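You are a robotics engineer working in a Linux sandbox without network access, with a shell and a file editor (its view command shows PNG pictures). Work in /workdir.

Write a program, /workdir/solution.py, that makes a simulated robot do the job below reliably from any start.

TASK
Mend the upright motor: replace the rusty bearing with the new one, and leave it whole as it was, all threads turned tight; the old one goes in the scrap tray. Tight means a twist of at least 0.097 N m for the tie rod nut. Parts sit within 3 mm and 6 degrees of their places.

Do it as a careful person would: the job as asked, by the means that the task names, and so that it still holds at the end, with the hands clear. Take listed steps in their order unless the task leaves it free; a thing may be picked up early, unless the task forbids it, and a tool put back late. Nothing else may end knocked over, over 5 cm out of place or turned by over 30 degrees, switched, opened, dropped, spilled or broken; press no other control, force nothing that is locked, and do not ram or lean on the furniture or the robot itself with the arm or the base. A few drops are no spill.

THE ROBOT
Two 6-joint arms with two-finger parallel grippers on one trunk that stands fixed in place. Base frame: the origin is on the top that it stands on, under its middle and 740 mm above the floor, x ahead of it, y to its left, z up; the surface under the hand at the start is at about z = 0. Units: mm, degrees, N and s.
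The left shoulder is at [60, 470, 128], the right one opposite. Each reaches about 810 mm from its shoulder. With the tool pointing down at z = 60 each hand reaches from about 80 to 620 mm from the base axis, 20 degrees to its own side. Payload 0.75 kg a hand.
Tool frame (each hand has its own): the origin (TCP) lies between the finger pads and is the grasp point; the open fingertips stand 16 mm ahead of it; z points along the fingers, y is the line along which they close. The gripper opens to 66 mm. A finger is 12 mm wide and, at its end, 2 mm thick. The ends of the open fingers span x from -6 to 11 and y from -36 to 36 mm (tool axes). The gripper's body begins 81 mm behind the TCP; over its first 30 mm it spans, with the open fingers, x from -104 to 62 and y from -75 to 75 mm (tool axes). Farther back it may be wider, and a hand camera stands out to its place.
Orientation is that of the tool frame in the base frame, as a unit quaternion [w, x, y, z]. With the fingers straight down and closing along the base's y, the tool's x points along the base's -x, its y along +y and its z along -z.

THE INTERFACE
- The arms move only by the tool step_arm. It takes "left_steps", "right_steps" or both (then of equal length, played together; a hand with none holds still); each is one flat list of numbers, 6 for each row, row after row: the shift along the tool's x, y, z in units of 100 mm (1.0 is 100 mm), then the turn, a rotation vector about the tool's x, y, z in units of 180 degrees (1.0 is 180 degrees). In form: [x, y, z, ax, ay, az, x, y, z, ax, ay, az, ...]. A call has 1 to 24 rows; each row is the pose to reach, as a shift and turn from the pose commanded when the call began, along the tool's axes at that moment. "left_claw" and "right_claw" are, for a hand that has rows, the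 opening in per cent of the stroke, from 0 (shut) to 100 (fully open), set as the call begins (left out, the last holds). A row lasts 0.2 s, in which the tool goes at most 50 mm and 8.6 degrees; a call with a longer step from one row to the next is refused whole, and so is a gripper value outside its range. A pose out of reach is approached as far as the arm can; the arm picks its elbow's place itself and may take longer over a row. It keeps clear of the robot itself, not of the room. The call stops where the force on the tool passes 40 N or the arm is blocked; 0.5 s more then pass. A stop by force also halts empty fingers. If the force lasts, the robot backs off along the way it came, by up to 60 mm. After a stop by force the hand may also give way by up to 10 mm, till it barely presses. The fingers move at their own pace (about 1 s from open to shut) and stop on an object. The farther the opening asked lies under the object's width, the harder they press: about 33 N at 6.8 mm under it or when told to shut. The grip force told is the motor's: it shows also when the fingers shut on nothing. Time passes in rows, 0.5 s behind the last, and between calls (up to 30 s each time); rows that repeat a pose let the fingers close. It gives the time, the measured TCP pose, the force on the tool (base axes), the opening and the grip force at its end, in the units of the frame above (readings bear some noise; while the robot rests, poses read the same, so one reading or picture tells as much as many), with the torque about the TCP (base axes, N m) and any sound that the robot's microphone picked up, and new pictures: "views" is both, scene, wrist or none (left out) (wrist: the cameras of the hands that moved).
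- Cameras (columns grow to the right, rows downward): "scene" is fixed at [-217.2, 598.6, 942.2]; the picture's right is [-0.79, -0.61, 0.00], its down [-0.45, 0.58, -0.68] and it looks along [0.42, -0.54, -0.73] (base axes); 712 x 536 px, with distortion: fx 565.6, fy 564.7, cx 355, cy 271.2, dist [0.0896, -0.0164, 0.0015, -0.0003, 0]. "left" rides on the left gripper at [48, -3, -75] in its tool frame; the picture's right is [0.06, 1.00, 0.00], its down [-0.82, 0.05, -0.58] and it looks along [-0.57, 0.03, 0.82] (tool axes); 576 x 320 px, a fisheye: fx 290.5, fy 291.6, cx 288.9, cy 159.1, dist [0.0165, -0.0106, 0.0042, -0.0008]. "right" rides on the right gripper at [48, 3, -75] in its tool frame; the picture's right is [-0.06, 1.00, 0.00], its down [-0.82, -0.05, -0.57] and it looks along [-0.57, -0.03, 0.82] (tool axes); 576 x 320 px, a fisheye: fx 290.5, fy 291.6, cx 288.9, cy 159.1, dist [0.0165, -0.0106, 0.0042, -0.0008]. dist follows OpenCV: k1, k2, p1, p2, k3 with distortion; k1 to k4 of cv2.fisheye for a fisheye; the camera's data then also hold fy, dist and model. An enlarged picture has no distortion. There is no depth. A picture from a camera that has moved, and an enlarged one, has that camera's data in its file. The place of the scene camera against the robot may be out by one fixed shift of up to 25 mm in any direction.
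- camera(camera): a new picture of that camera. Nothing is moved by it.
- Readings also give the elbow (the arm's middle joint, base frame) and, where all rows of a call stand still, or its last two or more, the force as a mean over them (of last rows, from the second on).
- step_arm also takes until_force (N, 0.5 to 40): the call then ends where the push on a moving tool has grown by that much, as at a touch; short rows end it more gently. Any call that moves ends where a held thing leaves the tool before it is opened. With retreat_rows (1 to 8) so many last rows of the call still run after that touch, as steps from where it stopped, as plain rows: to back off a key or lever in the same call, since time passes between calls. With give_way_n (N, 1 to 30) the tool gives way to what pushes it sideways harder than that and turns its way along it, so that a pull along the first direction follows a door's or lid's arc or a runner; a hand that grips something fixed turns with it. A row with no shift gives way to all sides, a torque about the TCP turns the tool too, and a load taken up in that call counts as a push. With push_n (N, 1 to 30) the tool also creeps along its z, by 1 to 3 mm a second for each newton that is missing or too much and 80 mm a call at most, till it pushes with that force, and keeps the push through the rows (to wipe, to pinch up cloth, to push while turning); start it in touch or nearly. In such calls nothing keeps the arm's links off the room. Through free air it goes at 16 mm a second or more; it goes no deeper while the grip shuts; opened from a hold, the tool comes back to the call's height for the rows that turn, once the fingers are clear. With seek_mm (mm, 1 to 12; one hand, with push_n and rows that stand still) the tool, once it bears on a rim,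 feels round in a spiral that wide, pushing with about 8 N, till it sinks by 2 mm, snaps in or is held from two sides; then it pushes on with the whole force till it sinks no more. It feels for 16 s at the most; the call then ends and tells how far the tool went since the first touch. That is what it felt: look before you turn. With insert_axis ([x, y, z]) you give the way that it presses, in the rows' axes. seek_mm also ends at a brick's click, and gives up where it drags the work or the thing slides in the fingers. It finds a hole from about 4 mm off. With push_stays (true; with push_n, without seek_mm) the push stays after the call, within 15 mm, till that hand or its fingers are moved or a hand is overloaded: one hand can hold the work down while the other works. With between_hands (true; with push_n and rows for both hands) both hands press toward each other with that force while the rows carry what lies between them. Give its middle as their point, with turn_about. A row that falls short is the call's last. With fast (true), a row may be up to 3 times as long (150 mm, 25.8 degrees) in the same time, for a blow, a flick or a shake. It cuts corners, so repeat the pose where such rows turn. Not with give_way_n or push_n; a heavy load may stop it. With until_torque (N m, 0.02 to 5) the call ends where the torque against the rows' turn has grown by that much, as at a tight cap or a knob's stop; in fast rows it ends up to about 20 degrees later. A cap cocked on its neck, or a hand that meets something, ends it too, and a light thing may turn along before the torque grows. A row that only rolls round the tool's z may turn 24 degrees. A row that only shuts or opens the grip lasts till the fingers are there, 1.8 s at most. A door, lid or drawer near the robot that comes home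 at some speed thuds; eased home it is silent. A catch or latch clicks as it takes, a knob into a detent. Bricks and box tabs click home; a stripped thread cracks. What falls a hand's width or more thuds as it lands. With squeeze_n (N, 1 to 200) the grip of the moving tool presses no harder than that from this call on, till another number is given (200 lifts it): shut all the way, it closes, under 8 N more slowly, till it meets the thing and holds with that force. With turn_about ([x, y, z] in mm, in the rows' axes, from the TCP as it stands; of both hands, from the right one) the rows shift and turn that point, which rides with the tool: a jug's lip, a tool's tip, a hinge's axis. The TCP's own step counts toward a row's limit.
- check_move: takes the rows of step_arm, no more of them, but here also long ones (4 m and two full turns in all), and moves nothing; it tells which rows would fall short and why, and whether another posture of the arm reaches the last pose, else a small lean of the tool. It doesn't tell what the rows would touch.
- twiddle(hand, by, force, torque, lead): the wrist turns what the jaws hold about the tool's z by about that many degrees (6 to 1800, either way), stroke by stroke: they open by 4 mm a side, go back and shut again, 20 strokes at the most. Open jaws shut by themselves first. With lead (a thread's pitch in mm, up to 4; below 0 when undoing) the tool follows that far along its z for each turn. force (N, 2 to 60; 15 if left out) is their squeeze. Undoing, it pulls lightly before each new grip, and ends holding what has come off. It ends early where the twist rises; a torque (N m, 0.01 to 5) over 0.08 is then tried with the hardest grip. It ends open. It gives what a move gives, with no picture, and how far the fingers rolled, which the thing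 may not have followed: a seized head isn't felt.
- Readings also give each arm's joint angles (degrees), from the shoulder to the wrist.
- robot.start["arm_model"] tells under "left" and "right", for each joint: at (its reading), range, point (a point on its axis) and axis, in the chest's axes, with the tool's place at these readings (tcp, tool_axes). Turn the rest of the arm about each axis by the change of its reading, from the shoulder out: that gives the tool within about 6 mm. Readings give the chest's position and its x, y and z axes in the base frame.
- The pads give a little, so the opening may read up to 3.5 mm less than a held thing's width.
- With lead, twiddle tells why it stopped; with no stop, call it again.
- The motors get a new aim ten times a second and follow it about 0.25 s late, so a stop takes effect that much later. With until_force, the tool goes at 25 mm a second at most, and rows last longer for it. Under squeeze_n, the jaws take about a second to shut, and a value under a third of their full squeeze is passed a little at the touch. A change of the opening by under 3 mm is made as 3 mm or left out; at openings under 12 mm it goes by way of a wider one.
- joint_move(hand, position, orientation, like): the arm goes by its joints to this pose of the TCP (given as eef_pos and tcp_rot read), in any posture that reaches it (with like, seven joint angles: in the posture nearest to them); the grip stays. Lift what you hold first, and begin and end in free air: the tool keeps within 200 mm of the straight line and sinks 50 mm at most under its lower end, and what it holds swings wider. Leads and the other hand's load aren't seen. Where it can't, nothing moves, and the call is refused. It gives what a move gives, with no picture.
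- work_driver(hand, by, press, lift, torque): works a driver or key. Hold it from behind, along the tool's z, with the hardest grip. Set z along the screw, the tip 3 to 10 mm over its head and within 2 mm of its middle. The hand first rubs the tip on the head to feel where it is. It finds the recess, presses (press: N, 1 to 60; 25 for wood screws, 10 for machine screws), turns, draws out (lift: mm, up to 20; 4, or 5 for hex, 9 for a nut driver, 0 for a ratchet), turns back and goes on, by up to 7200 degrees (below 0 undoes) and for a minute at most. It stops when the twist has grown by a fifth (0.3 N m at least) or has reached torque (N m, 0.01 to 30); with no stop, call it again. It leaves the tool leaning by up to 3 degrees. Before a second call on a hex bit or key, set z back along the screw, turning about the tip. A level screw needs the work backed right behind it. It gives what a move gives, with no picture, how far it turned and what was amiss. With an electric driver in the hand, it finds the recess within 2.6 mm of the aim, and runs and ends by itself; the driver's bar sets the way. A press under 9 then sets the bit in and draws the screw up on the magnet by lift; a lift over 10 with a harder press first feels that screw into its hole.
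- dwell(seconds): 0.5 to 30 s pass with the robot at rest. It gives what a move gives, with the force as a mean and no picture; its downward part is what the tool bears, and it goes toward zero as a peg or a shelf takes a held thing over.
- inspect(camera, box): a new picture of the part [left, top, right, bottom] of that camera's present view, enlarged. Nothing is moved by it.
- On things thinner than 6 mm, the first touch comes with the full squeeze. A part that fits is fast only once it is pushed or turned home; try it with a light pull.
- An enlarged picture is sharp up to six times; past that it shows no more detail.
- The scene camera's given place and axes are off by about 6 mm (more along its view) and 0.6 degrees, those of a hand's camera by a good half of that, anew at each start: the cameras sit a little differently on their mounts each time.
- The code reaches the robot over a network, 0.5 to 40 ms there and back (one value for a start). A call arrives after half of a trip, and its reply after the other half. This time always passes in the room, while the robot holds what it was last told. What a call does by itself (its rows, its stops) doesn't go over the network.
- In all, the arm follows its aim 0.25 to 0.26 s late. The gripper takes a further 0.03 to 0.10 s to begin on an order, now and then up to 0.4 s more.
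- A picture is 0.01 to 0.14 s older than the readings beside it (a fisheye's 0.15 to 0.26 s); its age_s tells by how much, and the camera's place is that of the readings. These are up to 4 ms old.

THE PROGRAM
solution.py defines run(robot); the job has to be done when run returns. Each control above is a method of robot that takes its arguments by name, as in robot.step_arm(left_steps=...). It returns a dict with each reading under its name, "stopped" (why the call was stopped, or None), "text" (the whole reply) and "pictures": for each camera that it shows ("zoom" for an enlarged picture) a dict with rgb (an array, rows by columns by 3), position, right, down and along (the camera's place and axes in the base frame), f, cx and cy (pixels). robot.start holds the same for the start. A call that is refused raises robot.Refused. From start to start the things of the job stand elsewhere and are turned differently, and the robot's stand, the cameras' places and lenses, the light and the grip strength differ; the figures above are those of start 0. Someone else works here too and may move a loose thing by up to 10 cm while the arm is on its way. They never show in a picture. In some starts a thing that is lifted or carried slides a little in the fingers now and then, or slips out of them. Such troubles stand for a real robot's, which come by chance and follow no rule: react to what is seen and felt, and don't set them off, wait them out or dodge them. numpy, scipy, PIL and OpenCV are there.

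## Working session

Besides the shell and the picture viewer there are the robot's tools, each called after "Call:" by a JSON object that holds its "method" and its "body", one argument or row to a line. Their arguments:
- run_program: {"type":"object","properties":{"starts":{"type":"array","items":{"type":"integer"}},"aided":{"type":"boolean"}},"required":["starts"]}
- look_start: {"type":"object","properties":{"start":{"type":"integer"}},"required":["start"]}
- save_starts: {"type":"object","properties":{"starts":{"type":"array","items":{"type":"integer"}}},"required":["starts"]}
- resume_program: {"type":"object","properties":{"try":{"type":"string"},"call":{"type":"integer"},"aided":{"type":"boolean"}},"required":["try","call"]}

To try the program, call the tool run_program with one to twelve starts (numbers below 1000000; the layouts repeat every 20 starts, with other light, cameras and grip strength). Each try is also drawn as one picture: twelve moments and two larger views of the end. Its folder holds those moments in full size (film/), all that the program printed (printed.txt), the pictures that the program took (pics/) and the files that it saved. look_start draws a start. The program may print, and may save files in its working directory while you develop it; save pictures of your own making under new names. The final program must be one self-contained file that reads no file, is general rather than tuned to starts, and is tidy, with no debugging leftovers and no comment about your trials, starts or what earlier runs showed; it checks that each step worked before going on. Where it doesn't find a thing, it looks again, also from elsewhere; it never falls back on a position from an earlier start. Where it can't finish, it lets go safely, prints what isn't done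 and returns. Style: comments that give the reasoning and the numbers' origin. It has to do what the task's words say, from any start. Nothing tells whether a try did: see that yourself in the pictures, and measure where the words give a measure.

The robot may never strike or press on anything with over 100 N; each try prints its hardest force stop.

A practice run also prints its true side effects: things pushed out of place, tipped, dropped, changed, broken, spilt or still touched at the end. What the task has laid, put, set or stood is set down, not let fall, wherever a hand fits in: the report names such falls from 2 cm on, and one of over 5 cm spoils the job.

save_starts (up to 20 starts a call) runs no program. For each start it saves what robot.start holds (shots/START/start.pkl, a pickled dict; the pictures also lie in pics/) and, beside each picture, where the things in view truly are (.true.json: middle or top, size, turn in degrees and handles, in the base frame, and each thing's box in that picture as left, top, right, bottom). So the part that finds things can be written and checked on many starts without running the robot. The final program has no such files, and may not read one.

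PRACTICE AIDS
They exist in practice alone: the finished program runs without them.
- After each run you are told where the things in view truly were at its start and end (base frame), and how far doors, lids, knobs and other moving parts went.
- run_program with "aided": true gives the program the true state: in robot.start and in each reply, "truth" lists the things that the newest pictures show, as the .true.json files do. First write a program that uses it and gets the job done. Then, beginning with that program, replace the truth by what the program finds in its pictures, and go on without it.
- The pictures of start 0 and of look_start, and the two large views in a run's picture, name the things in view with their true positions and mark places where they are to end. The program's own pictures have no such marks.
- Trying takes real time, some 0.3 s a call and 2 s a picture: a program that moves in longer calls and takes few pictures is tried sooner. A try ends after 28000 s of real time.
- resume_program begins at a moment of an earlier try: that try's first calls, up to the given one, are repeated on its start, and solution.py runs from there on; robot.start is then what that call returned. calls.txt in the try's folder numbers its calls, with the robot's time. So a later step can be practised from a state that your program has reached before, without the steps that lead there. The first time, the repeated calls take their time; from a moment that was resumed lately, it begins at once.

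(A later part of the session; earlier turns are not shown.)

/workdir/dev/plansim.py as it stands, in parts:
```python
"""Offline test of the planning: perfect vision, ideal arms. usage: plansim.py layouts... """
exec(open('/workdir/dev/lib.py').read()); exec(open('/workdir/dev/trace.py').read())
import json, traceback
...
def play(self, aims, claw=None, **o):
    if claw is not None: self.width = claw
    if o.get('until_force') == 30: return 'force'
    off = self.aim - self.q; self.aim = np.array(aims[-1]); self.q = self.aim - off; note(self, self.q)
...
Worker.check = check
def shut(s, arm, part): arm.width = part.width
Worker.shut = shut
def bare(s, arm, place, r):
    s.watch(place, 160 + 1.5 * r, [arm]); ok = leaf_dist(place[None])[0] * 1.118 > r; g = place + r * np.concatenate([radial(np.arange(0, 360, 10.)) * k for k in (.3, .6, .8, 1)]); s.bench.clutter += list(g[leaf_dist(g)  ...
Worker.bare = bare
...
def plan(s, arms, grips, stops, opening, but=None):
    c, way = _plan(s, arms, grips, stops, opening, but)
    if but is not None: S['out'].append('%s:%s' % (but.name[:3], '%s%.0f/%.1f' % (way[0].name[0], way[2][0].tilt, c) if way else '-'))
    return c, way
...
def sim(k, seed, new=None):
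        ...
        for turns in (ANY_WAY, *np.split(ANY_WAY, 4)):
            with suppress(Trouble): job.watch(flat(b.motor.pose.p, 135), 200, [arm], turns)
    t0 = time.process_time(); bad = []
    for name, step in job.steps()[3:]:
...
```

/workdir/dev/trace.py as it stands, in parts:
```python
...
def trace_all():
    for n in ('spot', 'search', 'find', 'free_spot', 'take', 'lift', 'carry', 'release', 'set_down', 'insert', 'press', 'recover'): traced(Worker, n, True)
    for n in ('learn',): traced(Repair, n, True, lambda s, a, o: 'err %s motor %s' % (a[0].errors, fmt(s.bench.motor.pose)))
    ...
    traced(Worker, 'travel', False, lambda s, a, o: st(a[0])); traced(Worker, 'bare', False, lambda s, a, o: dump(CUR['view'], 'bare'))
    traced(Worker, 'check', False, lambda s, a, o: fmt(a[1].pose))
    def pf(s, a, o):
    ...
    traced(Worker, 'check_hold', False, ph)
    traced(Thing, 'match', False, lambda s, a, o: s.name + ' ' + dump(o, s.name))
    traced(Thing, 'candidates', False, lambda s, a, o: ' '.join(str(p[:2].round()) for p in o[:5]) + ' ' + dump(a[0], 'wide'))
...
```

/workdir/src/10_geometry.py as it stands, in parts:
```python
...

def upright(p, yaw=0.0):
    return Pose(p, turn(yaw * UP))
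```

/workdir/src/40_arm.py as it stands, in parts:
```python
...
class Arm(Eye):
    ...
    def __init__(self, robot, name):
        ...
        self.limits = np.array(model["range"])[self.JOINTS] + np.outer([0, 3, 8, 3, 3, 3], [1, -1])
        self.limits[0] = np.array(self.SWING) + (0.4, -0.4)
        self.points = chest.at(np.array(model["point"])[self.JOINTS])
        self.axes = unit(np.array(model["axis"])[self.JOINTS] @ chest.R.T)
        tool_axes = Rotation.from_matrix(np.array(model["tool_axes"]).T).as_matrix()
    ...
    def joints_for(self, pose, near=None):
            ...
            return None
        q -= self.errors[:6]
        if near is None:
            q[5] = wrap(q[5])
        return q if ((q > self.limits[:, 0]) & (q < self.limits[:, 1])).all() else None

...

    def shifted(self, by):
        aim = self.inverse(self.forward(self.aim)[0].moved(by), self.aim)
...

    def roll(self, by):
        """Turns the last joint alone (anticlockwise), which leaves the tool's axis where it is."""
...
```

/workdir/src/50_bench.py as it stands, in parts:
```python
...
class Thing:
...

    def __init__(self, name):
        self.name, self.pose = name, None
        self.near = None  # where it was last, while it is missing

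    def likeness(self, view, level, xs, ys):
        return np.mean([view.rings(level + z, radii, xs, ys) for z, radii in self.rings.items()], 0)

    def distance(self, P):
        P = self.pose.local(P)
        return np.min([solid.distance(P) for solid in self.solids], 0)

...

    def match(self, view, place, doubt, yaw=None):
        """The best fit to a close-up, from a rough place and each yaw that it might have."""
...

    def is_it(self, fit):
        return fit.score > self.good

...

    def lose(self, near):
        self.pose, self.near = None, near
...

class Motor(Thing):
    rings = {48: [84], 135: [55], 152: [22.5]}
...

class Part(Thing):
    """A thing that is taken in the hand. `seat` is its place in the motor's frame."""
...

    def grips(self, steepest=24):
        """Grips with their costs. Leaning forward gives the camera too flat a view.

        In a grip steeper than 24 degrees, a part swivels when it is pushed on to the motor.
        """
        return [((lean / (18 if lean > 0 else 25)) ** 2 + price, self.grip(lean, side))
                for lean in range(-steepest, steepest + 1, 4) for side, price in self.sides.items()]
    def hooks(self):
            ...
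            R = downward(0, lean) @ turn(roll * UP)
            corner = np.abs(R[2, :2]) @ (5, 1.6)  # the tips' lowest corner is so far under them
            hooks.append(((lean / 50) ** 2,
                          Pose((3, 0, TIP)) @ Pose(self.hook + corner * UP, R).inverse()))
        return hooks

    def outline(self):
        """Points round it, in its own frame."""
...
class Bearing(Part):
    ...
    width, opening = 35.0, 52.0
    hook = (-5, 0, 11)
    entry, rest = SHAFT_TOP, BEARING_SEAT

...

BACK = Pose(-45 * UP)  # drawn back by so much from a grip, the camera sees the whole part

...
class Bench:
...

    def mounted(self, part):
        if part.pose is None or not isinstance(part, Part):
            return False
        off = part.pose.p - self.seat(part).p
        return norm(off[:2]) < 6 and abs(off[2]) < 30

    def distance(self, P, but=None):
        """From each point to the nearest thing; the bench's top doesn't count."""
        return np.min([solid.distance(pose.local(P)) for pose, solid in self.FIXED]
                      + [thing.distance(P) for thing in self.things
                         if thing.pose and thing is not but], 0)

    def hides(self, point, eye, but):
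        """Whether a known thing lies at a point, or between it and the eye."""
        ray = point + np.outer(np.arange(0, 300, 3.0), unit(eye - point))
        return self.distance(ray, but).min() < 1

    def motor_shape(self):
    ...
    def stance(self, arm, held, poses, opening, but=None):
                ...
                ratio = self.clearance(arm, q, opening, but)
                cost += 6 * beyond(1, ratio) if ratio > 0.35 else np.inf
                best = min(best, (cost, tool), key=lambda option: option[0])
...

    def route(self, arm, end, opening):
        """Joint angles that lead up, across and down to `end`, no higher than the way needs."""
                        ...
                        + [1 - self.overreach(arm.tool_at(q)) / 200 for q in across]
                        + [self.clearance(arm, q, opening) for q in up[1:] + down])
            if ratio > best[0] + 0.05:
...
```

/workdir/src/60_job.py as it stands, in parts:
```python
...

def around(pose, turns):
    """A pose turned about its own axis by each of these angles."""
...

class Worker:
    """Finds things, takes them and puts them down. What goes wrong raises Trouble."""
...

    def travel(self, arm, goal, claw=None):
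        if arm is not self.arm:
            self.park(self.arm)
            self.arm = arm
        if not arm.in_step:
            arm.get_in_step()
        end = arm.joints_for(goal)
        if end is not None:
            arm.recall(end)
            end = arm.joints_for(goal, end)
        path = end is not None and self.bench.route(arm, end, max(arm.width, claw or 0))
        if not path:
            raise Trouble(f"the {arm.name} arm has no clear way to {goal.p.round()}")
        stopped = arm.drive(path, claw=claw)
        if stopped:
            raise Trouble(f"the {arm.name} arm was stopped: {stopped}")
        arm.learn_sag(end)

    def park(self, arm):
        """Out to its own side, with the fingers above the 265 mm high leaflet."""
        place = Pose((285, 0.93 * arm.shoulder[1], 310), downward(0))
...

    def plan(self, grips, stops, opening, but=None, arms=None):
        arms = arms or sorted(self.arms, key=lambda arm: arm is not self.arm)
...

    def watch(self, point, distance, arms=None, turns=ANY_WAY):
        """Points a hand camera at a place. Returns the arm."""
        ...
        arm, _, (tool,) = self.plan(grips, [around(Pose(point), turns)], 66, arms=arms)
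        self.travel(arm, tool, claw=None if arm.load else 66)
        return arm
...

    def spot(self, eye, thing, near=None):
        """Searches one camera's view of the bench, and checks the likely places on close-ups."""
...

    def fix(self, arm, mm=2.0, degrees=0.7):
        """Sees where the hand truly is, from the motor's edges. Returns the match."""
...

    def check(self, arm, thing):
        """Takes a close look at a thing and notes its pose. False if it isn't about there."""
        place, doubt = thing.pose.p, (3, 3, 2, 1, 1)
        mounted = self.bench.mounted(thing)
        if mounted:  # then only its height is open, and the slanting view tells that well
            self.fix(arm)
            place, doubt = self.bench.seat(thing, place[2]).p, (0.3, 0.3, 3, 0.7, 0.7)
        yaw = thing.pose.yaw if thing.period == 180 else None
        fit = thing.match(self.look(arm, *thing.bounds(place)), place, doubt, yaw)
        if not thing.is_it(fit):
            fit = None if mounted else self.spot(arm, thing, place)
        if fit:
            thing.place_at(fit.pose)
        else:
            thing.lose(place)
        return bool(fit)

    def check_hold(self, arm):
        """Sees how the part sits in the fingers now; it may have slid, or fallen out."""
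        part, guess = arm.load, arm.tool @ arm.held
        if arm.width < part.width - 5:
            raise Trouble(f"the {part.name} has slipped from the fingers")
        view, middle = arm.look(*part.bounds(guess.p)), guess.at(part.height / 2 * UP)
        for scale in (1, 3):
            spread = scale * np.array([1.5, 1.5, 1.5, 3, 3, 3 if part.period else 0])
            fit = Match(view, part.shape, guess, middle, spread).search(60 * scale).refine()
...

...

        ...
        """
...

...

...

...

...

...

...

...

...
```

View /workdir/pics/a.png

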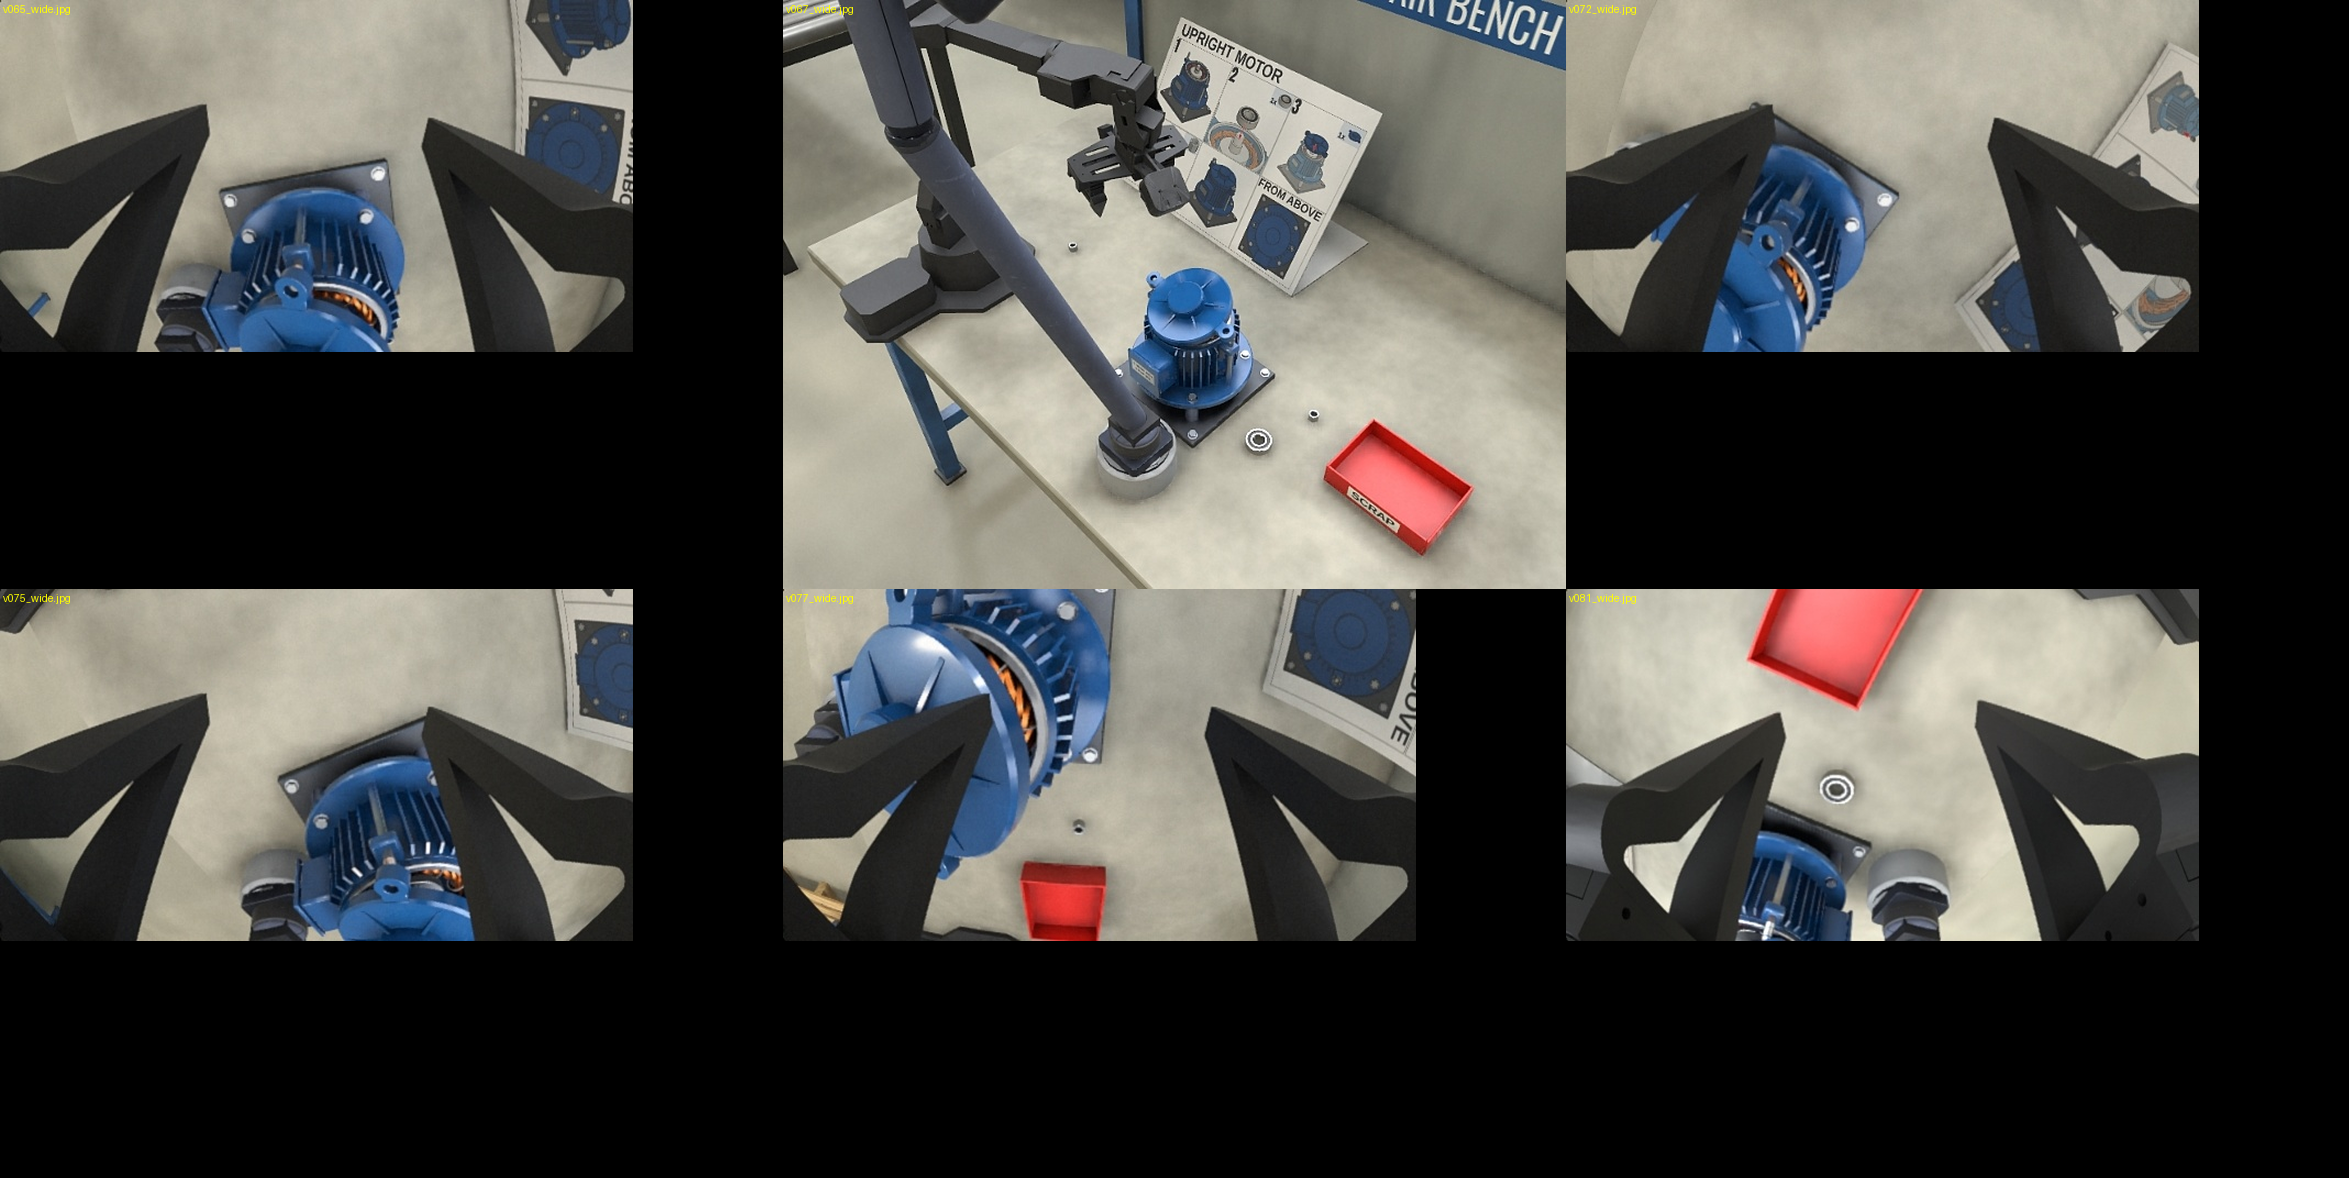

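```bash
cd /workdir; python3 - <<'E'
exec(open('/workdir/dev/edit.py').read())
G='10_geometry.py'
sub(G,'''def upright(p, yaw=0.0):
    return Pose(p, turn(yaw * UP))
''','''def upright(p, yaw=0.0):
    return Pose(p, turn(yaw * UP))


def around(pose, turns):
    """A pose turned about its own axis by each of these angles."""
    return [Pose(pose.p, pose.R @ turn(yaw * UP)) for yaw in turns]


ANY_WAY = np.arange(0, 360, 15)
''')
# ---- arm
sub(A,'''        self.limits[0] = np.array(self.SWING) + (0.4, -0.4)
''','''        self.limits[0] = np.array(self.SWING) + (0.4, -0.4)
        self.limits[4, 0] = 12  # through a straight wrist, the joints beside it would spin round
''')
sub(A,'''        q -= self.errors[:6]
        if near is None:
            q[5] = wrap(q[5])
''','''        if q[4] < 0:  # the same pose with the wrist bent the other way
            q[3:] = wrap(q[3] + 180), -q[4], wrap(q[5] + 180)
        q -= self.errors[:6]
        if near is None:
            q[5] = wrap(q[5])
''')
between(A,'    def shifted(self, by):','    def roll(self, by):','''    def shifted(self, by, turned=np.zeros(3)):
        pose = self.forward(self.aim)[0]
        aim = self.inverse(pose.nudged(np.r_[by, turned], pose.at(TIP * UP)), self.aim)
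        if aim is None:
            raise Trouble(f"the {self.name} arm is at the end of its reach")
        return aim

    def shift(self, by, turned=np.zeros(3), mm=3.0, **options):
        """Shifts the aim, and turns it about the fingertips.

        Unlike with `line`, the fine setting and each joint's lead over friction stay.
        """
        steps = np.linspace(0, 1, int(norm(by) / mm) + 2)[1:]
        return self.play([self.shifted(k * by, k * turned) for k in steps], **options)

''')
# ---- things
between(B,'    def __init__(self, name):\n        self.name, self.pose = name, None','    def likeness(self, view, level, xs, ys):\n        return np.mean','''    def __init__(self, name):
        self.name, self.pose = name, None
        self.last = None  # its last pose, while it is missing

''')
sub(B,'        P = self.pose.local(P)\n','        P = (self.pose or self.last).local(P)\n')
between(B,'    def match(self, view, place, doubt, yaw=None):','    def is_it(self, fit):\n        return fit.score','''    def match(self, view, guess, doubt, turns=None):
        """The best fit to a close-up, from a rough pose and the turns that it might have."""
        if turns is None:
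            turns = np.arange(0, min(self.period, 180) or 1, self.yaw_step)
        spread = [*doubt, self.yaw_step / 2.5 if self.period else 0]
        middle = guess.at(self.height / 2 * UP)
        fits = [Match(view, self.shape, pose, middle, spread).search().refine()
                for pose in around(guess, turns)]
        return max(fits, key=lambda fit: fit.score)

    def match_found(self, view, place):
        """The best fit at a place that a search has given. What has fallen may lie askew."""
        fit = self.match(view, Pose(place), self.doubt)
        if self.last is None or self.last.p[2] < 10:
            return fit
        doubt = [self.radius ** 0.5] * 2 + [8, 7, 7]
        best = max((self.match(view, Pose(place, turn(tilt)), doubt)
                    for tilt in (0 * X, *20 * radial(np.arange(0, 360, 60)))),
                   key=lambda other: other.score)
        best.score *= 0.9  # so much is gained just by the wider choice
        return best if best.score > fit.score else fit

''')
between(B,'    def lose(self, near):','class Motor(Thing):','''    def lose(self, last):
        self.pose, self.last = None, last

    def place_at(self, pose):
        """Takes a seen pose; of the turns that look alike, the one nearest to the last counts."""
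        off = pose.yaw - (self.pose or self.last or pose).yaw
        pose, = around(pose, [wrap(off, self.period or 1e-6) - off])
        if pose.tilt < 5:  # no more than a match's error
            pose = upright(flat(pose.p, max(pose.p[2], 0)), pose.yaw)
        self.pose, self.last = pose, None


''')
sub(B,'    hook = (-5, 0, 11)\n','')
sub(B,'''            corner = np.abs(R[2, :2]) @ (5, 1.6)  # the tips' lowest corner is so far under them
            hooks.append(((lean / 50) ** 2,
                          Pose((3, 0, TIP)) @ Pose(self.hook + corner * UP, R).inverse()))
''','''            corner = np.abs(R[2, :2]) @ (5, 1.6)  # the tips' lowest corner is so far under them
            tips = Pose((-5, 0, self.height + corner), R)  # there they catch a bearing's bore
            hooks.append(((lean / 50) ** 2, Pose((3, 0, TIP)) @ tips.inverse()))
''')
sub(B,'''    def outline(self):''','''    def held_in(self, width):
        """The pads give by up to 3.5 mm, and a nut is 2 mm wider across its corners."""
        return self.width - 4 < width < self.width + 2

    def outline(self):''')
between(B,'    def mounted(self, part):','    def hides(self, point, eye, but):','''    def mounted(self, part):
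        """Whether a part is on its rods or shaft."""
        if part.pose is None or not isinstance(part, Part):
            return False
        off = part.pose.p - self.seat(part).p
        return norm(off[:2]) < 4 and part.rest - 9 < part.pose.p[2] < part.entry and part.pose.tilt < 5

    def on_motor(self, pose):
        return pose.p[2] > 100 and norm((pose.p - self.motor.pose.p)[:2]) < 100

    def distance(self, P, but=None):
        """From each point to the nearest thing, or to where a missing one was; not to the top."""
        return np.min([solid.distance(pose.local(P)) for pose, solid in self.FIXED]
                      + [thing.distance(P) for thing in self.things
                         if (thing.pose or thing.last) and thing is not but], 0)

''')
sub(B,'''                cost += 6 * beyond(1, ratio) if ratio > 0.35 else np.inf''','''                cost += 6 * beyond(1, ratio) if ratio > (0.35 if opening else 0.1) else np.inf''')
sub(B,'''    def route(self, arm, end, opening):''','''    def slide(self, arms, arm, tool, part):
        """A short, clear way for a hooked part to where a grip gets at it, or None.

        It is a shift, and a turn that stands the hand up as it goes.
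        """
        tips, upward = tool.at(TIP * UP), unit(np.cross(UP, tool.R[:, 2]))
        steps, best, least = np.linspace(0, 1, 9)[1:, None], None, np.inf
        for mm, yaw in product(range(30, 151, 20), ANY_WAY):
            by = mm * radial(yaw)
            track = part.pose.p + steps * by + 5 * UP
            if track[-1, 0] < 30 or self.distance(track, part).min() < part.radius + 5:
                continue  # too near the bench's front edge, or to some other thing
            cost, degrees = min(
                (np.mean([self.stance(arm, Pose(), [tool.nudged(x, tips)], 0, part)[0]
                          for x in steps * np.r_[by, degrees * upward]]) + mm / 100, degrees)
                for degrees in (0, 10, 20))
            if cost < least:
                there = around(part.pose.moved(by), part.alike)
                cost += self.plan(arms, part.grips(STEEP), [there], part.opening, part)[0]
            if cost < least:
                best, least = (by, degrees * upward), cost
        return best

    def route(self, arm, end, opening):''')
sub(B,'''                        + [self.clearance(arm, q, opening) for q in up[1:] + down])''','''                        + [self.clearance(arm, q, max(opening, arm.width)) for q in up[1:]]
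                        + [self.clearance(arm, q, opening) for q in down])''')
sub(B,'''    def grips(self, steepest=24):
        """Grips with their costs. Leaning forward gives the camera too flat a view.

        In a grip steeper than 24 degrees, a part swivels when it is pushed on to the motor.
        """
''','''    def grips(self, steepest=GENTLE):
        """Grips with their costs. Leaning forward gives the camera too flat a view."""
''')
sub(B,'''class Part(Thing):''','''# How far a grip may lean: to push a part on to the motor without its swivelling, and just to
# carry it, before the hand meets the bench.
GENTLE, STEEP = 24, 48


class Part(Thing):''')

between(J,'def around(pose, turns):','class Worker:','')
between(J,'    def travel(self, arm, goal, claw=None):','    def park(self, arm):','''    def travel(self, arm, goal, claw=None):
        """Takes a hand to a pose on a clear way; an empty one sets its fingers as it goes."""
        if arm is not self.arm:
            self.park(self.arm)
            self.arm = arm
        if not arm.in_step:
            arm.get_in_step()
        end, claw = arm.joints_for(goal), None if arm.load else claw
        if end is not None:
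            arm.recall(end)
            end = arm.joints_for(goal, end)
        path = end is not None and self.bench.route(arm, end, arm.width if claw is None else claw)
        if not path:
            raise Trouble(f"the {arm.name} arm has no clear way to {goal.p.round()}")
        stopped = arm.drive(path, claw=claw)
        if stopped:
            raise Trouble(f"the {arm.name} arm was stopped: {stopped}")
        arm.learn_sag(end)

''')
between(J,'    def plan(self, grips, stops, opening, but=None, arms=None):','    def watch(self','''    def plan(self, grips, stops, opening, but=None, arms=None, needed=True):
        arms = arms or sorted(self.arms, key=lambda arm: arm is not self.arm)
        _, way = self.bench.plan(arms, grips, stops, opening, but)
        if way is None and needed:
            raise Trouble(f"no hand gets at {stops[0][0].p.round()}")
        return way

''')
sub(J,'self.travel(arm, tool, claw=None if arm.load else 66)','self.travel(arm, tool, claw=66)')
between(J,'    def spot(self, eye, thing, near=None):','    def fix(self, arm','''    def spot(self, eye, thing, near=None, level=0.0):
        """Searches one camera's view of a level, and checks the likely places on close-ups."""
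        bench, view = self.bench, self.look(eye)
        low, high = (bench.LOW, bench.HIGH) if near is None else (near[:2] - 130, near[:2] + 130)
        places = thing.candidates(view, low, high, level)[:30]
        if level:
            places.insert(0, flat(near, level))
        elif thing is not bench.motor:
            places = [place for place in places
                      if not bench.hides(place + thing.height * UP, view.camera.p, thing)]
        for place in places[:4]:
            fit = thing.match_found(self.look(eye, *thing.bounds(place)), place)
            if thing.is_it(fit):
                return fit
        return None

    def search(self, thing):
        """Looks where a thing was, then with the scene camera, then all over the bench.

        Returns the camera that has found it, and the match.
        """
        def on_motor(arm):
            self.fix(self.watch(flat(last.p, 140), 200, [arm]))
            return arm, self.spot(arm, thing, last.p, 140) or self.spot(arm, thing, last.p, 122)

        def on_bench(station):
            arm = self.watch(flat(station, thing.height / 2), 330)
            return arm, self.spot(arm, thing)

        last = thing.last
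        stations = [flat((x, y)) for x in (220, 70) for y in (-90, 90, -280, 280)]
        looks = [lambda: (self.scene, self.spot(self.scene, thing))]
        if last:
            stations.sort(key=lambda station: norm(station - last.p))
            looks.insert(0, partial(on_bench, last.p))
            if self.bench.on_motor(last):
                looks.insert(0, partial(on_motor, self.arm))
                looks += [partial(on_motor, arm) for arm in self.arms if arm is not self.arm]
        for look in looks + [partial(on_bench, station) for station in stations]:
            with suppress(Trouble):
                eye, fit = look()
                if fit:
                    return eye, fit
        raise Trouble(f"the {thing.name} is nowhere to be seen")

    def find(self, thing):
        """Makes sure that a thing's place is known."""
        if not thing.pose:
            thing.place_at(self.search(thing)[1].pose)

''')
between(J,'    def check(self, arm, thing):','    def bare(self, arm, place, radius):','''    def check(self, arm, thing):
        """Takes a close look at a thing and notes its pose. False if it isn't about there."""
        bench, guess = self.bench, thing.pose
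        doubt = (3, 3, 2, 1, 1) if guess.tilt < 5 else (3, 3, 3, 3, 3)
        if bench.on_motor(guess):
            self.fix(arm)
        if bench.mounted(thing):  # then only its height is open, which the slanting view tells
            guess, doubt = Pose(bench.seat(thing, guess.p[2]).p, guess.R), (0.3, 0.3, 3, 0.7, 0.7)
        fit = thing.match(self.look(arm, *thing.bounds(guess.p)), guess, doubt,
                          [0] if thing.period == 180 else None)
        if not thing.is_it(fit):
            fit = None if bench.on_motor(guess) else self.spot(arm, thing, guess.p)
        if fit:
            thing.place_at(fit.pose)
        else:
            thing.lose(guess)
        return bool(fit)

    def check_hold(self, arm):
        """Sees how the part sits in the fingers now; it may have slid, or fallen out."""
        part, guess = arm.load, arm.tool @ arm.held
        if not part.held_in(arm.width):
            raise Trouble(f"the {part.name} has slipped from the fingers")
        view, middle = arm.look(*part.bounds(guess.p)), guess.at(part.height / 2 * UP)
        fits = []
        for scale in (1, 3):
            spread = scale * np.array([1.5, 1.5, 1.5, 3, 3, 3 if part.period else 0])
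            fits.append(Match(view, part.shape, guess, middle, spread).search(60 * scale).refine())
            if fits[0].score > part.good:
                break
        fit = max(fits, key=lambda fit: fit.score)
        if fit.score < 0.8 * part.good:  # the fingers shade it
            raise Trouble(f"the {part.name} sits askew in the fingers")
        arm.held = arm.tool.inverse() @ fit.pose

    def free_spot(self, part, near, holds):
        """Poses for a part on a bare place of the bench: roomy, easy to reach, yet near.

        `holds` lists the ways to hold it: cost, arm and grip.
        """
        bench, options = self.bench, []
        grid = np.array([(x, y, 0.0) for x in range(50, 340, 20) for y in range(-480, 481, 20)])
        rooms = np.min([bench.distance(grid + 5 * UP, part)]
                       + [norm(grid - spot) - other.radius for other, spot in bench.spots.items()
                          if other is not part], 0) - part.radius
        for place, room in zip(grid[rooms > 18], rooms[rooms > 18]):
            cost = (beyond(60, room) / 30 + norm(place - flat(near)) / 300
                    + beyond(place[0] + part.radius, 220) / 50)
            for price, arm, held in holds:
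                extra, tool = bench.stance(arm, held, around(Pose(place + SPARE), ANY_WAY[::4]),
                                           part.opening, part)
                if tool:
                    options.append((cost + price + extra, place, arm))
        radius = part.radius + 18
        for _, place, arm in sorted(options, key=lambda option: option[0]):
            poses = around(Pose(place), ANY_WAY)
            if (all(norm(point - place) > radius for point in bench.clutter)
                    and self.plan(part.grips(8), [poses], part.opening, part, needed=False)
                    and (arm.load or self.bare(arm, place, radius))):
                bench.spots[part] = place
                return poses
        raise Trouble(f"there is no free place for the {part.name}")

''')
between(J,'    # -- taking and putting down','    def insert(self, arm):','''    # -- taking and putting down

    def approach(self, arm, part, tool, claw):
        """Looks at a part from just behind a tool pose that was planned for it.

        Returns that pose put right, or None if the part isn't where it was thought.
        """
        planned = part.pose
        self.travel(arm, tool @ BACK, claw=claw)
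        if not self.check(arm, part) or np.abs(planned.gap(part.pose)).max() > 12:
            return None
        return part.pose @ planned.inverse() @ tool

    def grasp(self, part, arm, tool):
        """Grips a part and lifts it. False if it isn't where it was thought."""
        goal = self.approach(arm, part, tool, part.opening)
        if goal is None:
            return False
        if arm.line(goal, mm=12, until_force=25):
            raise Trouble(f"the hand has met something on its way to the {part.name}")
        if self.bench.mounted(part):
            self.fix(arm)
        arm.settle(goal, mm=0.9, height=1.5)
        self.shut(arm, part)
        self.lift(arm, part)
        return True

    def take(self, part, destination, steepest=GENTLE):
        """Takes a part in a grip that also serves at one of the destination's poses."""
        for _ in range(7):
            self.find(part)
            way = self.plan(part.grips(steepest), [around(part.pose, part.alike), destination],
                            part.opening, part, needed=False)
            if way is None:
                self.put_aside(part)
            elif self.grasp(part, way[0], way[2][0]):
                return way[0]
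        raise Trouble(f"the {part.name} can't be got hold of")

    def spot_for(self, part):
        """Poses on a free spot that a part can be carried to, or None if no grip reaches it."""
        plans = [self.bench.plan([arm], part.grips(STEEP), [around(part.pose, part.alike)],
                                 part.opening, part) for arm in self.arms]
        holds = [(cost, *way[:2]) for cost, way in plans if way]
        return self.free_spot(part, part.pose.p, holds) if holds else None

    def put_aside(self, part):
        """Moves a part to where it is easier to take, unless it isn't where it was thought."""
        spot = self.spot_for(part)
        if spot is None:
            self.drag(part)
            return
        arm, _, (tool, _) = self.plan(part.grips(STEEP), [around(part.pose, part.alike), spot],
                                      part.opening, part)
        if self.grasp(part, arm, tool):
            self.set_down(arm, self.carry(arm, spot, 30))

    def drag(self, part):
        """Slides a part that no grip reaches over the bench, under the shut fingertips."""
        arm, _, (tool,) = self.plan(part.hooks(), [around(part.pose, range(0, 360, 3))], 0, part)
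        move = self.bench.slide(self.arms, arm, tool, part)
        if move is None:
            raise Trouble(f"the {part.name} is hemmed in")
        goal = self.approach(arm, part, tool, 0)
        if goal is None:
            return
        arm.line(goal.moved(5 * UP), mm=8, until_force=25)
        arm.settle(goal.moved(5 * UP), mm=1, height=2)
        arm.lower(goal.moved(-UP), TIP * UP, mm=3, force=7)
        arm.shift(-4 * UP)  # 2 to 3 N, so that the tips stay down
        start = arm.tool.at(TIP * UP)
        arm.shift(*move, mm=4, until_force=25)
        part.pose = part.pose.moved(flat(arm.tool.at(TIP * UP) - start))
        arm.shift(15 * UP)
        arm.line(arm.tool @ BACK, mm=12)
        self.check(arm, part)

    def shut(self, arm, part):
        arm.claw(0)
        if not part.held_in(arm.width):
            raise Trouble(f"the fingers have missed the {part.name}")

    def lift(self, arm, part):
        """Draws a gripped part straight up until it is clear."""
        lowest = part.pose.at(part.outline())[:, 2].min()
        rise = ROD_TOP + 15 - lowest if self.bench.on_motor(part.pose) else 25
        arm.load, arm.held, part.pose = part, arm.tool.inverse() @ part.pose, None
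        stopped = arm.shift(rise * UP)
        if stopped:
            raise Trouble(f"the {part.name} did not come away: {stopped}")
        self.check_hold(arm)

    def carry(self, arm, poses, height):
        """Brings the held part to so high above the easiest of these poses; returns that pose."""
        _, _, (tool,) = self.plan([(0, arm.held)], [[pose.moved(SPARE) for pose in poses]],
                                  arm.load.opening, arms=[arm])
        tool = tool.moved(-SPARE)
        self.travel(arm, tool.moved(height * UP))
        return tool @ arm.held

    def release(self, arm):
        """Lets go, and draws the hand back to where it sees the part."""
        part = arm.load
        arm.relax()
        part.place_at(arm.tool @ arm.held)
        arm.claw(part.opening)
        arm.load = None
        arm.line(arm.tool @ BACK, mm=12)

    def set_down(self, arm, place):
        """Lowers the held part on to a place that it hovers over, till it bears."""
        part = arm.load
        self.check_hold(arm)
        goal = place @ arm.held.inverse()
        arm.line(goal.moved(6 * UP), mm=12, until_force=25)
        if (arm.tool @ arm.held).p[2] < place.p[2] + 11:
            arm.shift((goal.p[2] - 3 - arm.tool.p[2]) * UP)  # 3 mm too deep press with 8 N
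        if (arm.tool @ arm.held).p[2] > place.p[2] + 6 or not part.held_in(arm.width):
            raise Trouble(f"the {part.name} has not been set down as it should")
        self.release(arm)

''')
between(J,'    def press(self, part):','\n\n# ---------------------------------------------------------------- the job','''    def press(self, part):
        """Presses a part down with both fingertips, set beside the shaft."""
        top = around(part.pose.moved((part.height - part.tips) * UP), ANY_WAY)
        arm, _, (tool,) = self.plan(part.grips(), [top], 23, part, self.arms)
        self.travel(arm, tool @ BACK, claw=part.opening)
        self.fix(arm)
        arm.line(tool.moved(4 * UP), mm=12, claw=23)
        arm.settle(tool.moved(4 * UP), mm=0.9, height=2)
        # Push fits take up to 30 N, and the reading holds some 8 N of the joints' friction.
        # The soft arm gives by up to 2 mm for each newton.
        arm.shift(-90 * UP, mm=3.8, until_force=38)
        arm.line(tool @ BACK, mm=12, claw=part.opening)

    def recover(self):
        """After a mishap: sets down what is still held, frees the fingers and draws back."""
        arm, part = self.arm, self.arm.load

        def holding():
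            arm.rest()
            return arm.load and part.held_in(arm.width)

        if holding():
            pose = arm.tool @ arm.held
            if pose.p[2] > (ROD_TOP if self.bench.on_motor(pose) else 12):  # it hangs free
                with suppress(Trouble):
                    spot = self.free_spot(part, pose.p, [(0, arm, arm.held)])
                    self.set_down(arm, self.carry(arm, spot, 30))
        if holding():  # there is nothing better than to lower it till it bears
            with suppress(Trouble):
                arm.line(arm.tool.moved(-(arm.tool @ arm.held).p[2] * UP), mm=4, until_force=18)
            arm.relax()
        if arm.load:
            part.lose(arm.tool @ arm.held)
            arm.load = None
        arm.claw(min(66, max(arm.width + 14, 26)))
        with suppress(Trouble):
            arm.line(arm.tool @ Pose(-35 * UP), mm=12, until_force=25)
''')
sub(B,'''BACK = Pose(-45 * UP)''','''SPARE = 4.0 * UP  # a part that has slid up in the fingers is let go by up to so much too high
BACK = Pose(-45 * UP)''')
sub(J,'''        self.find(nut)
        if not self.bench.mounted(nut):
            return
        arm, tool = self.wrench(nut)''','''        self.find(nut)
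        if not self.bench.mounted(nut):  # it has slipped from the fingers
            self.clear_away(nut)
            return
        arm, tool = self.wrench(nut)''')
sub(J,'''                return self.set_down(arm, self.carry(arm, spot, 30))
''','''                self.set_down(arm, self.carry(arm, spot, 30))
                return
''')
sub(J,'''                    return arm.line(arm.tool @ Pose(-30 * UP), mm=12)
''','''                    arm.line(arm.tool @ Pose(-30 * UP), mm=12)
                    return
''')
between(J,'    def shield_spot(self):','    # -- the whole','''    def clear_away(self, part):
        """Takes a part off the motor and lays it on the bench."""
        for _ in range(4):
            self.find(part)
            if not self.bench.on_motor(part.pose):
                return
            self.put_aside(part)
        raise Trouble(f"the {part.name} is still on the motor")

    def uncover(self):
        self.clear_away(self.bench.shield)
        self.bench.old.pose = self.bench.seat(self.bench.old)

    def scrap(self, part):
        """Sets a part down in the tray, and sees that it lies there."""
        tray = self.bench.tray

        def floor():
            """Its middle if the hand gets at that, or else towards one of its ends."""
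            self.find(tray)
            return [pose for x in (0, -30, 30)
                    for pose in around(tray.pose @ Pose((x, 0, TRAY_FLOOR)), ANY_WAY)]

        def inside():
            self.find(part)
            return (np.abs(tray.pose.local(part.pose.p)) < (*(TRAY_HALF - part.radius), 12)).all()

        if floor() and inside():
            return
        arm = self.take(part, floor(), STEEP)
        for _ in range(4):
            place, planned = self.carry(arm, floor(), 70), tray.pose
            if self.check(arm, tray) and np.abs(planned.gap(tray.pose)).max() < 10:
                place = tray.pose @ planned.inverse() @ place
                self.set_down(arm, Pose(flat(place.p, TRAY_FLOOR), place.R))
                break
        if arm.load or not self.check(arm, part) or not inside():
            raise Trouble(f"the {part.name} is not in the tray")

    def fit(self, part):
        """Puts a bearing or the shield in its seat, and makes sure that it is right down."""
        def high():
            """How far it stands above its seat, by a fresh look."""
            if not self.check(self.arm, part) or not self.bench.mounted(part):
                raise Trouble(f"the {part.name} is not on the motor")
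            return part.pose.p[2] - part.rest

        self.find(part)
        if not self.bench.mounted(part) or part.pose.p[2] > part.rest + 4:
            for arm in self.arms:
                arm.snapped = False
            self.insert(self.take(part, around(self.bench.seat(part), part.alike)))
        else:
            self.watch(part.pose.p, 170)
        for presses in range(4):
            # A bearing stops under 1 mm short of home, too little to be sure of in a picture.
            sure = part is not self.bench.new or any(arm.snapped for arm in self.arms) or presses > 2
            if high() < 1.5 and sure:
                return
            if part.pose.p[2] > part.rest + 4 or presses > 2:
                raise Trouble(f"the {part.name} is not seated")
            self.press(part)

''')
sub(J,'''                ("find a place for the end shield", self.shield_spot),''','''                # The shield needs the most room, so it has the first choice.
                ("find a place for the end shield", partial(self.spot_for, bench.shield)),''')
sub(J,'''            with suppress(Trouble):
                self.recover()''','''            with suppress(Trouble):
                self.recover()''')
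E
sed -i "s/'set_down', 'insert', 'press', 'recover')/'set_down', 'insert', 'press', 'recover', 'put_aside', 'drag', 'grasp')/" dev/trace.py
python3 - <<'E'
p='/workdir/dev/trace.py'; s=open(p).read()
s=s.replace("traced(Thing, 'match', False, lambda s, a, o: s.name + ' ' + dump(o, s.name))","""traced(Thing, 'match_found', False, lambda s, a, o: s.name + ' ' + dump(o, s.name)); traced(Bench, 'slide')
    fm = Thing.match
    def match(self, *a): CUR['best'] = fm(self, *a); return CUR['best']
    Thing.match = match""")
s=s.replace("traced(Worker, 'check', False, lambda s, a, o: fmt(a[1].pose))","traced(Worker, 'check', False, lambda s, a, o: fmt(a[1].pose) + ' ' + fmt(CUR['best']) + ' ' + dump(CUR['best'], a[1].name))")
open(p,'w').write(s)
p='/workdir/dev/plansim.py'; s=open(p).read()
s=s.replace("o.get('until_force') == 30: return 'force'","o.get('until_force') == 38: self.snapped = True; return 'force'")
s=s.replace("def shut(s, arm, part): arm.width = part.width","def shut(s, arm, part): arm.width = part.width\n_drag = Worker.drag\ndef drag(s, part): p = part.pose.p; _drag(s, part); S['out'].append('DRAG%s>%s' % (p[:2].round(), part.pose.p[:2].round()))\nWorker.drag = drag")
s=s.replace("    if but is not None: S['out']","    if but is not None and len(S['out']) < 40 and sys._getframe(1).f_code.co_name != 'slide' and sys._getframe(2).f_code.co_name != 'free_spot': S['out']")
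open(p,'w').write(s)
E
(python3 dev/plansim.py 0 0 1 2 3 4 5 6 7 8 9 > /tmp/a.txt 2>&1 & python3 dev/plansim.py 0 10 11 12 13 14 15 16 17 18 19 > /tmp/b.txt 2>&1; wait); cat /tmp/a.txt /tmp/b.txt | cut -c1-420
```

```text
 0 ok leaf(172, 'take the end shield off', array([212., 298.,  27.])) cpu12 | end:l0/0.1 end:r16/1.4 bare[210 300] fir:l0/0.0 bare[210 -40] sec:l0/0.0 bare[250 -60] end:l0/0.1 end:r16/1.4 bare[210 300] end:l0/0.1 rus:r16/1.1 new:- new:- new:r40/5.7 bare[  90 -240] new:r40/6.2 new:r16/0.7 new:l0/0.0 end:l0/0.1 fir:l0/0.0 fir:l0/0.0 sec:l4/0.3 sec:l0/0.0
 1 ok leaf(55, 'put the new bearing on', array([265., 172.,  14.])) cpu16 | end:r0/0.1 end:l16/1.4 bare[130 140] fir:l0/0.1 bare[210  40] sec:r0/0.3 bare[ 130 -240] end:r0/0.1 end:l16/1.4 bare[130 180] end:l16/1.4 rus:r4/0.4 new:- new:r36/4.8 new:- bare[270 180] new:r36/9.1 new:l16/2.1 new:r0/0.0 end:l16/1.7 fir:l4/0.2 fir:l0/0.1 sec:r0/0.3 sec:r0/0.0
 2 FAIL ['put the rusty bearing in the scrap tray: the left arm has no clear way to [219. -94.  93.]'] leaf(136, 'take the first nut off', array([250., 400.,  17.])) cpu10 | end:l0/0.1 end:r16/1.4 bare[210 300] fir:l0/0.0 bare[250 400] sec:l0/0.0 bare[130 220] end:l0/0.1 end:r16/1.4 bare[ 110 -240] end:r16/1.4 rus:l0/1.2
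 3 ok leaf(107, 'take the first nut off', array([230., -80.,  17.])) cpu11 | end:l8/0.2 end:r16/0.6 bare[150 260] fir:l1/0.8 bare[230 -80] sec:r7/23.1 bare[ 190 -120] end:l8/0.2 end:r16/0.6 bare[150 260] end:l8/0.2 rus:r16/1.0 new:r16/0.7 new:l8/0.2 end:l8/0.2 fir:l4/0.3 fir:l1/0.8 sec:r12/0.8 sec:r7/22.3
 4 ok leaf(57, 'take the first nut off', array([197., -46., 186.])) cpu14 | end:l8/0.2 end:r16/0.6 bare[150 260] fir:l1/0.8 bare[230 -80] sec:r7/23.1 bare[ 170 -120] end:l8/0.2 end:r16/0.6 bare[150 260] end:l8/0.2 rus:r16/1.0 new:- new:- new:r44/5.8 bare[ 130 -100] new:r44/7.4 new:r16/0.7 new:l8/0.2 end:l8/0.2 fir:l4/0.3 fir:l1/0.8 sec:r12/0.8 sec:r7/22.3
 5 ok leaf(118, 'take the end shield off', array([212., 298.,  27.])) cpu12 | end:l0/0.1 end:r16/1.4 bare[210 300] fir:l0/0.0 bare[210 -60] sec:l0/0.0 bare[130 220] end:l0/0.1 end:r16/1.4 bare[210 300] end:l0/0.1 rus:r16/1.0 new:l4/3.5 new:l0/0.0 end:l0/0.1 fir:l0/0.1 fir:l0/0.0 sec:l0/0.9 sec:l0/0.0
 6 ok leaf(99, 'take the end shield off', array([212., 298.,  27.])) cpu11 | end:l0/0.1 end:r16/1.4 bare[210 300] fir:l0/0.0 bare[210 -80] sec:l0/0.0 bare[130 220] end:l0/0.1 end:r16/1.4 bare[210 300] end:l0/0.1 rus:r16/1.2 new:l4/0.4 new:l0/0.0 end:l0/0.1 fir:l4/0.1 fir:l0/0.0 sec:l0/0.9 sec:l0/0.0
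 7 ok leaf(72, 'take the end shield off', array([212., 298.,  27.])) cpu11 | end:l0/0.1 end:r16/1.4 bare[210 300] fir:l0/0.0 bare[210 -60] sec:l0/0.0 bare[130 220] end:l0/0.1 end:r16/1.4 bare[210 300] end:l0/0.1 rus:r16/1.2 new:r16/0.8 new:l0/0.0 end:l0/0.1 fir:l0/0.1 fir:l0/0.0 sec:l0/0.9 sec:l0/0.0
 8 ok leaf(81, 'take the end shield off', array([212., 298.,  27.])) cpu11 | end:l0/0.1 end:r16/1.4 bare[210 300] fir:l0/0.0 bare[210 -40] sec:l0/0.0 bare[130 220] end:l0/0.1 end:r16/1.4 bare[210 300] end:l0/0.1 rus:r16/1.1 new:r24/1.8 new:l0/0.0 end:l0/0.1 fir:l8/1.3 fir:l0/0.0 sec:l0/0.9 sec:l0/0.0
 9 ok leaf(32, 'take the second nut off', array([210., 320.,  17.])) cpu14 | end:l0/0.1 end:r16/1.4 bare[210 300]NO bare[190 300]NO bare[  90 -260] fir:l0/0.3 bare[170 260] sec:l0/0.0 bare[210 320] end:l0/0.1 end:r16/1.4 bare[  90 -260] end:r16/1.4 rus:r16/0.8 new:- new:- new:r40/5.9 bare[ 230 -340] new:r40/6.5 new:r12/0.9 new:l0/0.0 end:r16/1.7 fir:l0/0.3 fir:l0/0.0 sec:l0/0.0 sec:l0/0.0
10 ok leaf(78, 'take the end shield off', array([212., 298.,  27.])) cpu11 | end:l0/0.1 end:r16/1.4 bare[210 300] fir:l0/0.0 bare[250 -80] sec:l0/0.0 bare[130 220] end:l0/0.1 end:r16/1.4 bare[210 300] end:l0/0.1 rus:r16/1.2 new:l0/0.3 new:l0/0.0 end:l0/0.1 fir:l4/0.4 fir:l0/0.0 sec:l0/0.9 sec:l0/0.0
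11 ok leaf(129, 'take the first nut off', array([210., 320.,  17.])) cpu10 | end:r0/0.1 end:l0/0.1 bare[130 220] fir:l0/0.0 bare[210 320] sec:r0/0.3 bare[ 130 -280] end:r0/0.1 end:l0/0.1 bare[130 220] end:l4/0.1 rus:r0/0.3 new:r24/1.3 new:r0/0.0 end:l4/0.4 fir:l0/0.0 fir:l0/0.0 sec:r0/0.3 sec:r0/0.0
12 ok leaf(130, 'take the first nut off', array([230., 360.,  17.])) cpu11 | end:l0/0.1 end:r0/0.3 bare[150 260] fir:l0/0.0 bare[230 360] sec:l0/0.1 bare[250 220] end:l0/0.1 end:r0/0.3 bare[130 260] end:l0/0.1 rus:r4/0.6 new:r20/0.9 new:l0/0.0 end:l0/0.1 fir:l0/0.2 fir:l0/0.0 sec:l4/0.4 sec:l0/0.1
13 ok leaf(121, 'take the second nut off', array([250., 220.,  17.])) cpu10 | end:l0/0.1 end:r0/0.3 bare[150 260] fir:l0/0.0 bare[230 360] sec:l0/0.1 bare[250 220] end:l0/0.1 end:r0/0.3 bare[130 260] end:l0/0.1 rus:r4/0.5 new:r4/0.1 new:l0/0.0 end:l0/0.1 fir:l0/0.2 fir:l0/0.0 sec:l4/0.4 sec:l0/0.1
14 ok leaf(33, 'take the first nut off', array([250., 400.,  17.])) cpu10 | end:l0/0.1 end:r16/1.4 bare[210 300] fir:l0/0.0 bare[250 400] sec:l0/0.0 bare[130 220] end:l0/0.1 end:r16/1.4 bare[  90 -240] end:r16/1.4 rus:r16/0.8 new:r24/1.6 new:l0/0.0 end:r16/1.7 fir:l0/1.0 fir:l0/0.0 sec:l0/0.9 sec:l0/0.0
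15 ok leaf(76, 'take the end shield off', array([212., 298.,  27.])) cpu10 | end:l0/0.1 end:r16/1.4 bare[210 300] fir:l0/0.0 bare[210 -60] sec:l0/0.0 bare[130 220] end:l0/0.1 end:r16/1.4 bare[210 300] end:l0/0.1 rus:r16/1.2 new:r16/0.9 new:l0/0.0 end:l0/0.1 fir:l0/0.1 fir:l0/0.0 sec:l0/0.9 sec:l0/0.0
16 ok leaf(72, 'take the end shield off', array([212., 298.,  27.])) cpu10 | end:l0/0.1 end:r16/1.4 bare[210 300] fir:l0/0.0 bare[210 -40] sec:l0/0.0 bare[210 -80] end:l0/0.1 end:r16/1.4 bare[210 300] end:l0/0.1 rus:r16/1.2 new:r16/0.7 new:l0/0.0 end:l0/0.1 fir:l0/0.0 fir:l0/0.0 sec:l4/0.1 sec:l0/0.0
17 ok leaf(69, 'take the end shield off', array([213., 297.,  27.])) cpu11 | end:l4/0.1 end:r24/2.0 bare[210 300] fir:l0/0.0 bare[210 -60] sec:l6/17.3 bare[210 -20] end:l4/0.1 end:r24/2.0 bare[210 300] end:l4/0.1 rus:r20/2.1 new:r20/1.1 new:l4/0.1 end:l4/0.1 fir:l0/0.1 fir:l0/0.0 sec:l12/0.3 sec:l6/16.5
18 ok leaf(135, 'take the end shield off', array([212., 298.,  27.])) cpu10 | end:l0/0.1 end:r16/1.4 bare[210 300] fir:l0/0.0 bare[210 -40] sec:l0/0.0 bare[210 -80] end:l0/0.1 end:r16/1.4 bare[210 300] end:l0/0.1 rus:r16/1.0 new:r24/1.4 new:l0/0.0 end:l0/0.1 fir:l0/0.0 fir:l0/0.0 sec:l0/0.2 sec:l0/0.0
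19 ok leaf(104, 'take the end shield off', array([212., 298.,  27.])) cpu12 | end:l0/0.1 end:r16/1.4 bare[210 300] fir:l0/0.0 bare[210 -60] sec:l0/0.0 bare[130 220] end:l0/0.1 end:r16/1.4 bare[210 300] end:l0/0.1 rus:r16/1.2 new:- new:- new:r32/2.1 bare[ 110 -220] new:r32/2.1 new:r16/0.7 new:l0/0.0 end:l0/0.1 fir:l0/0.1 fir:l0/0.0 sec:l0/0.9 sec:l0/0.0
```

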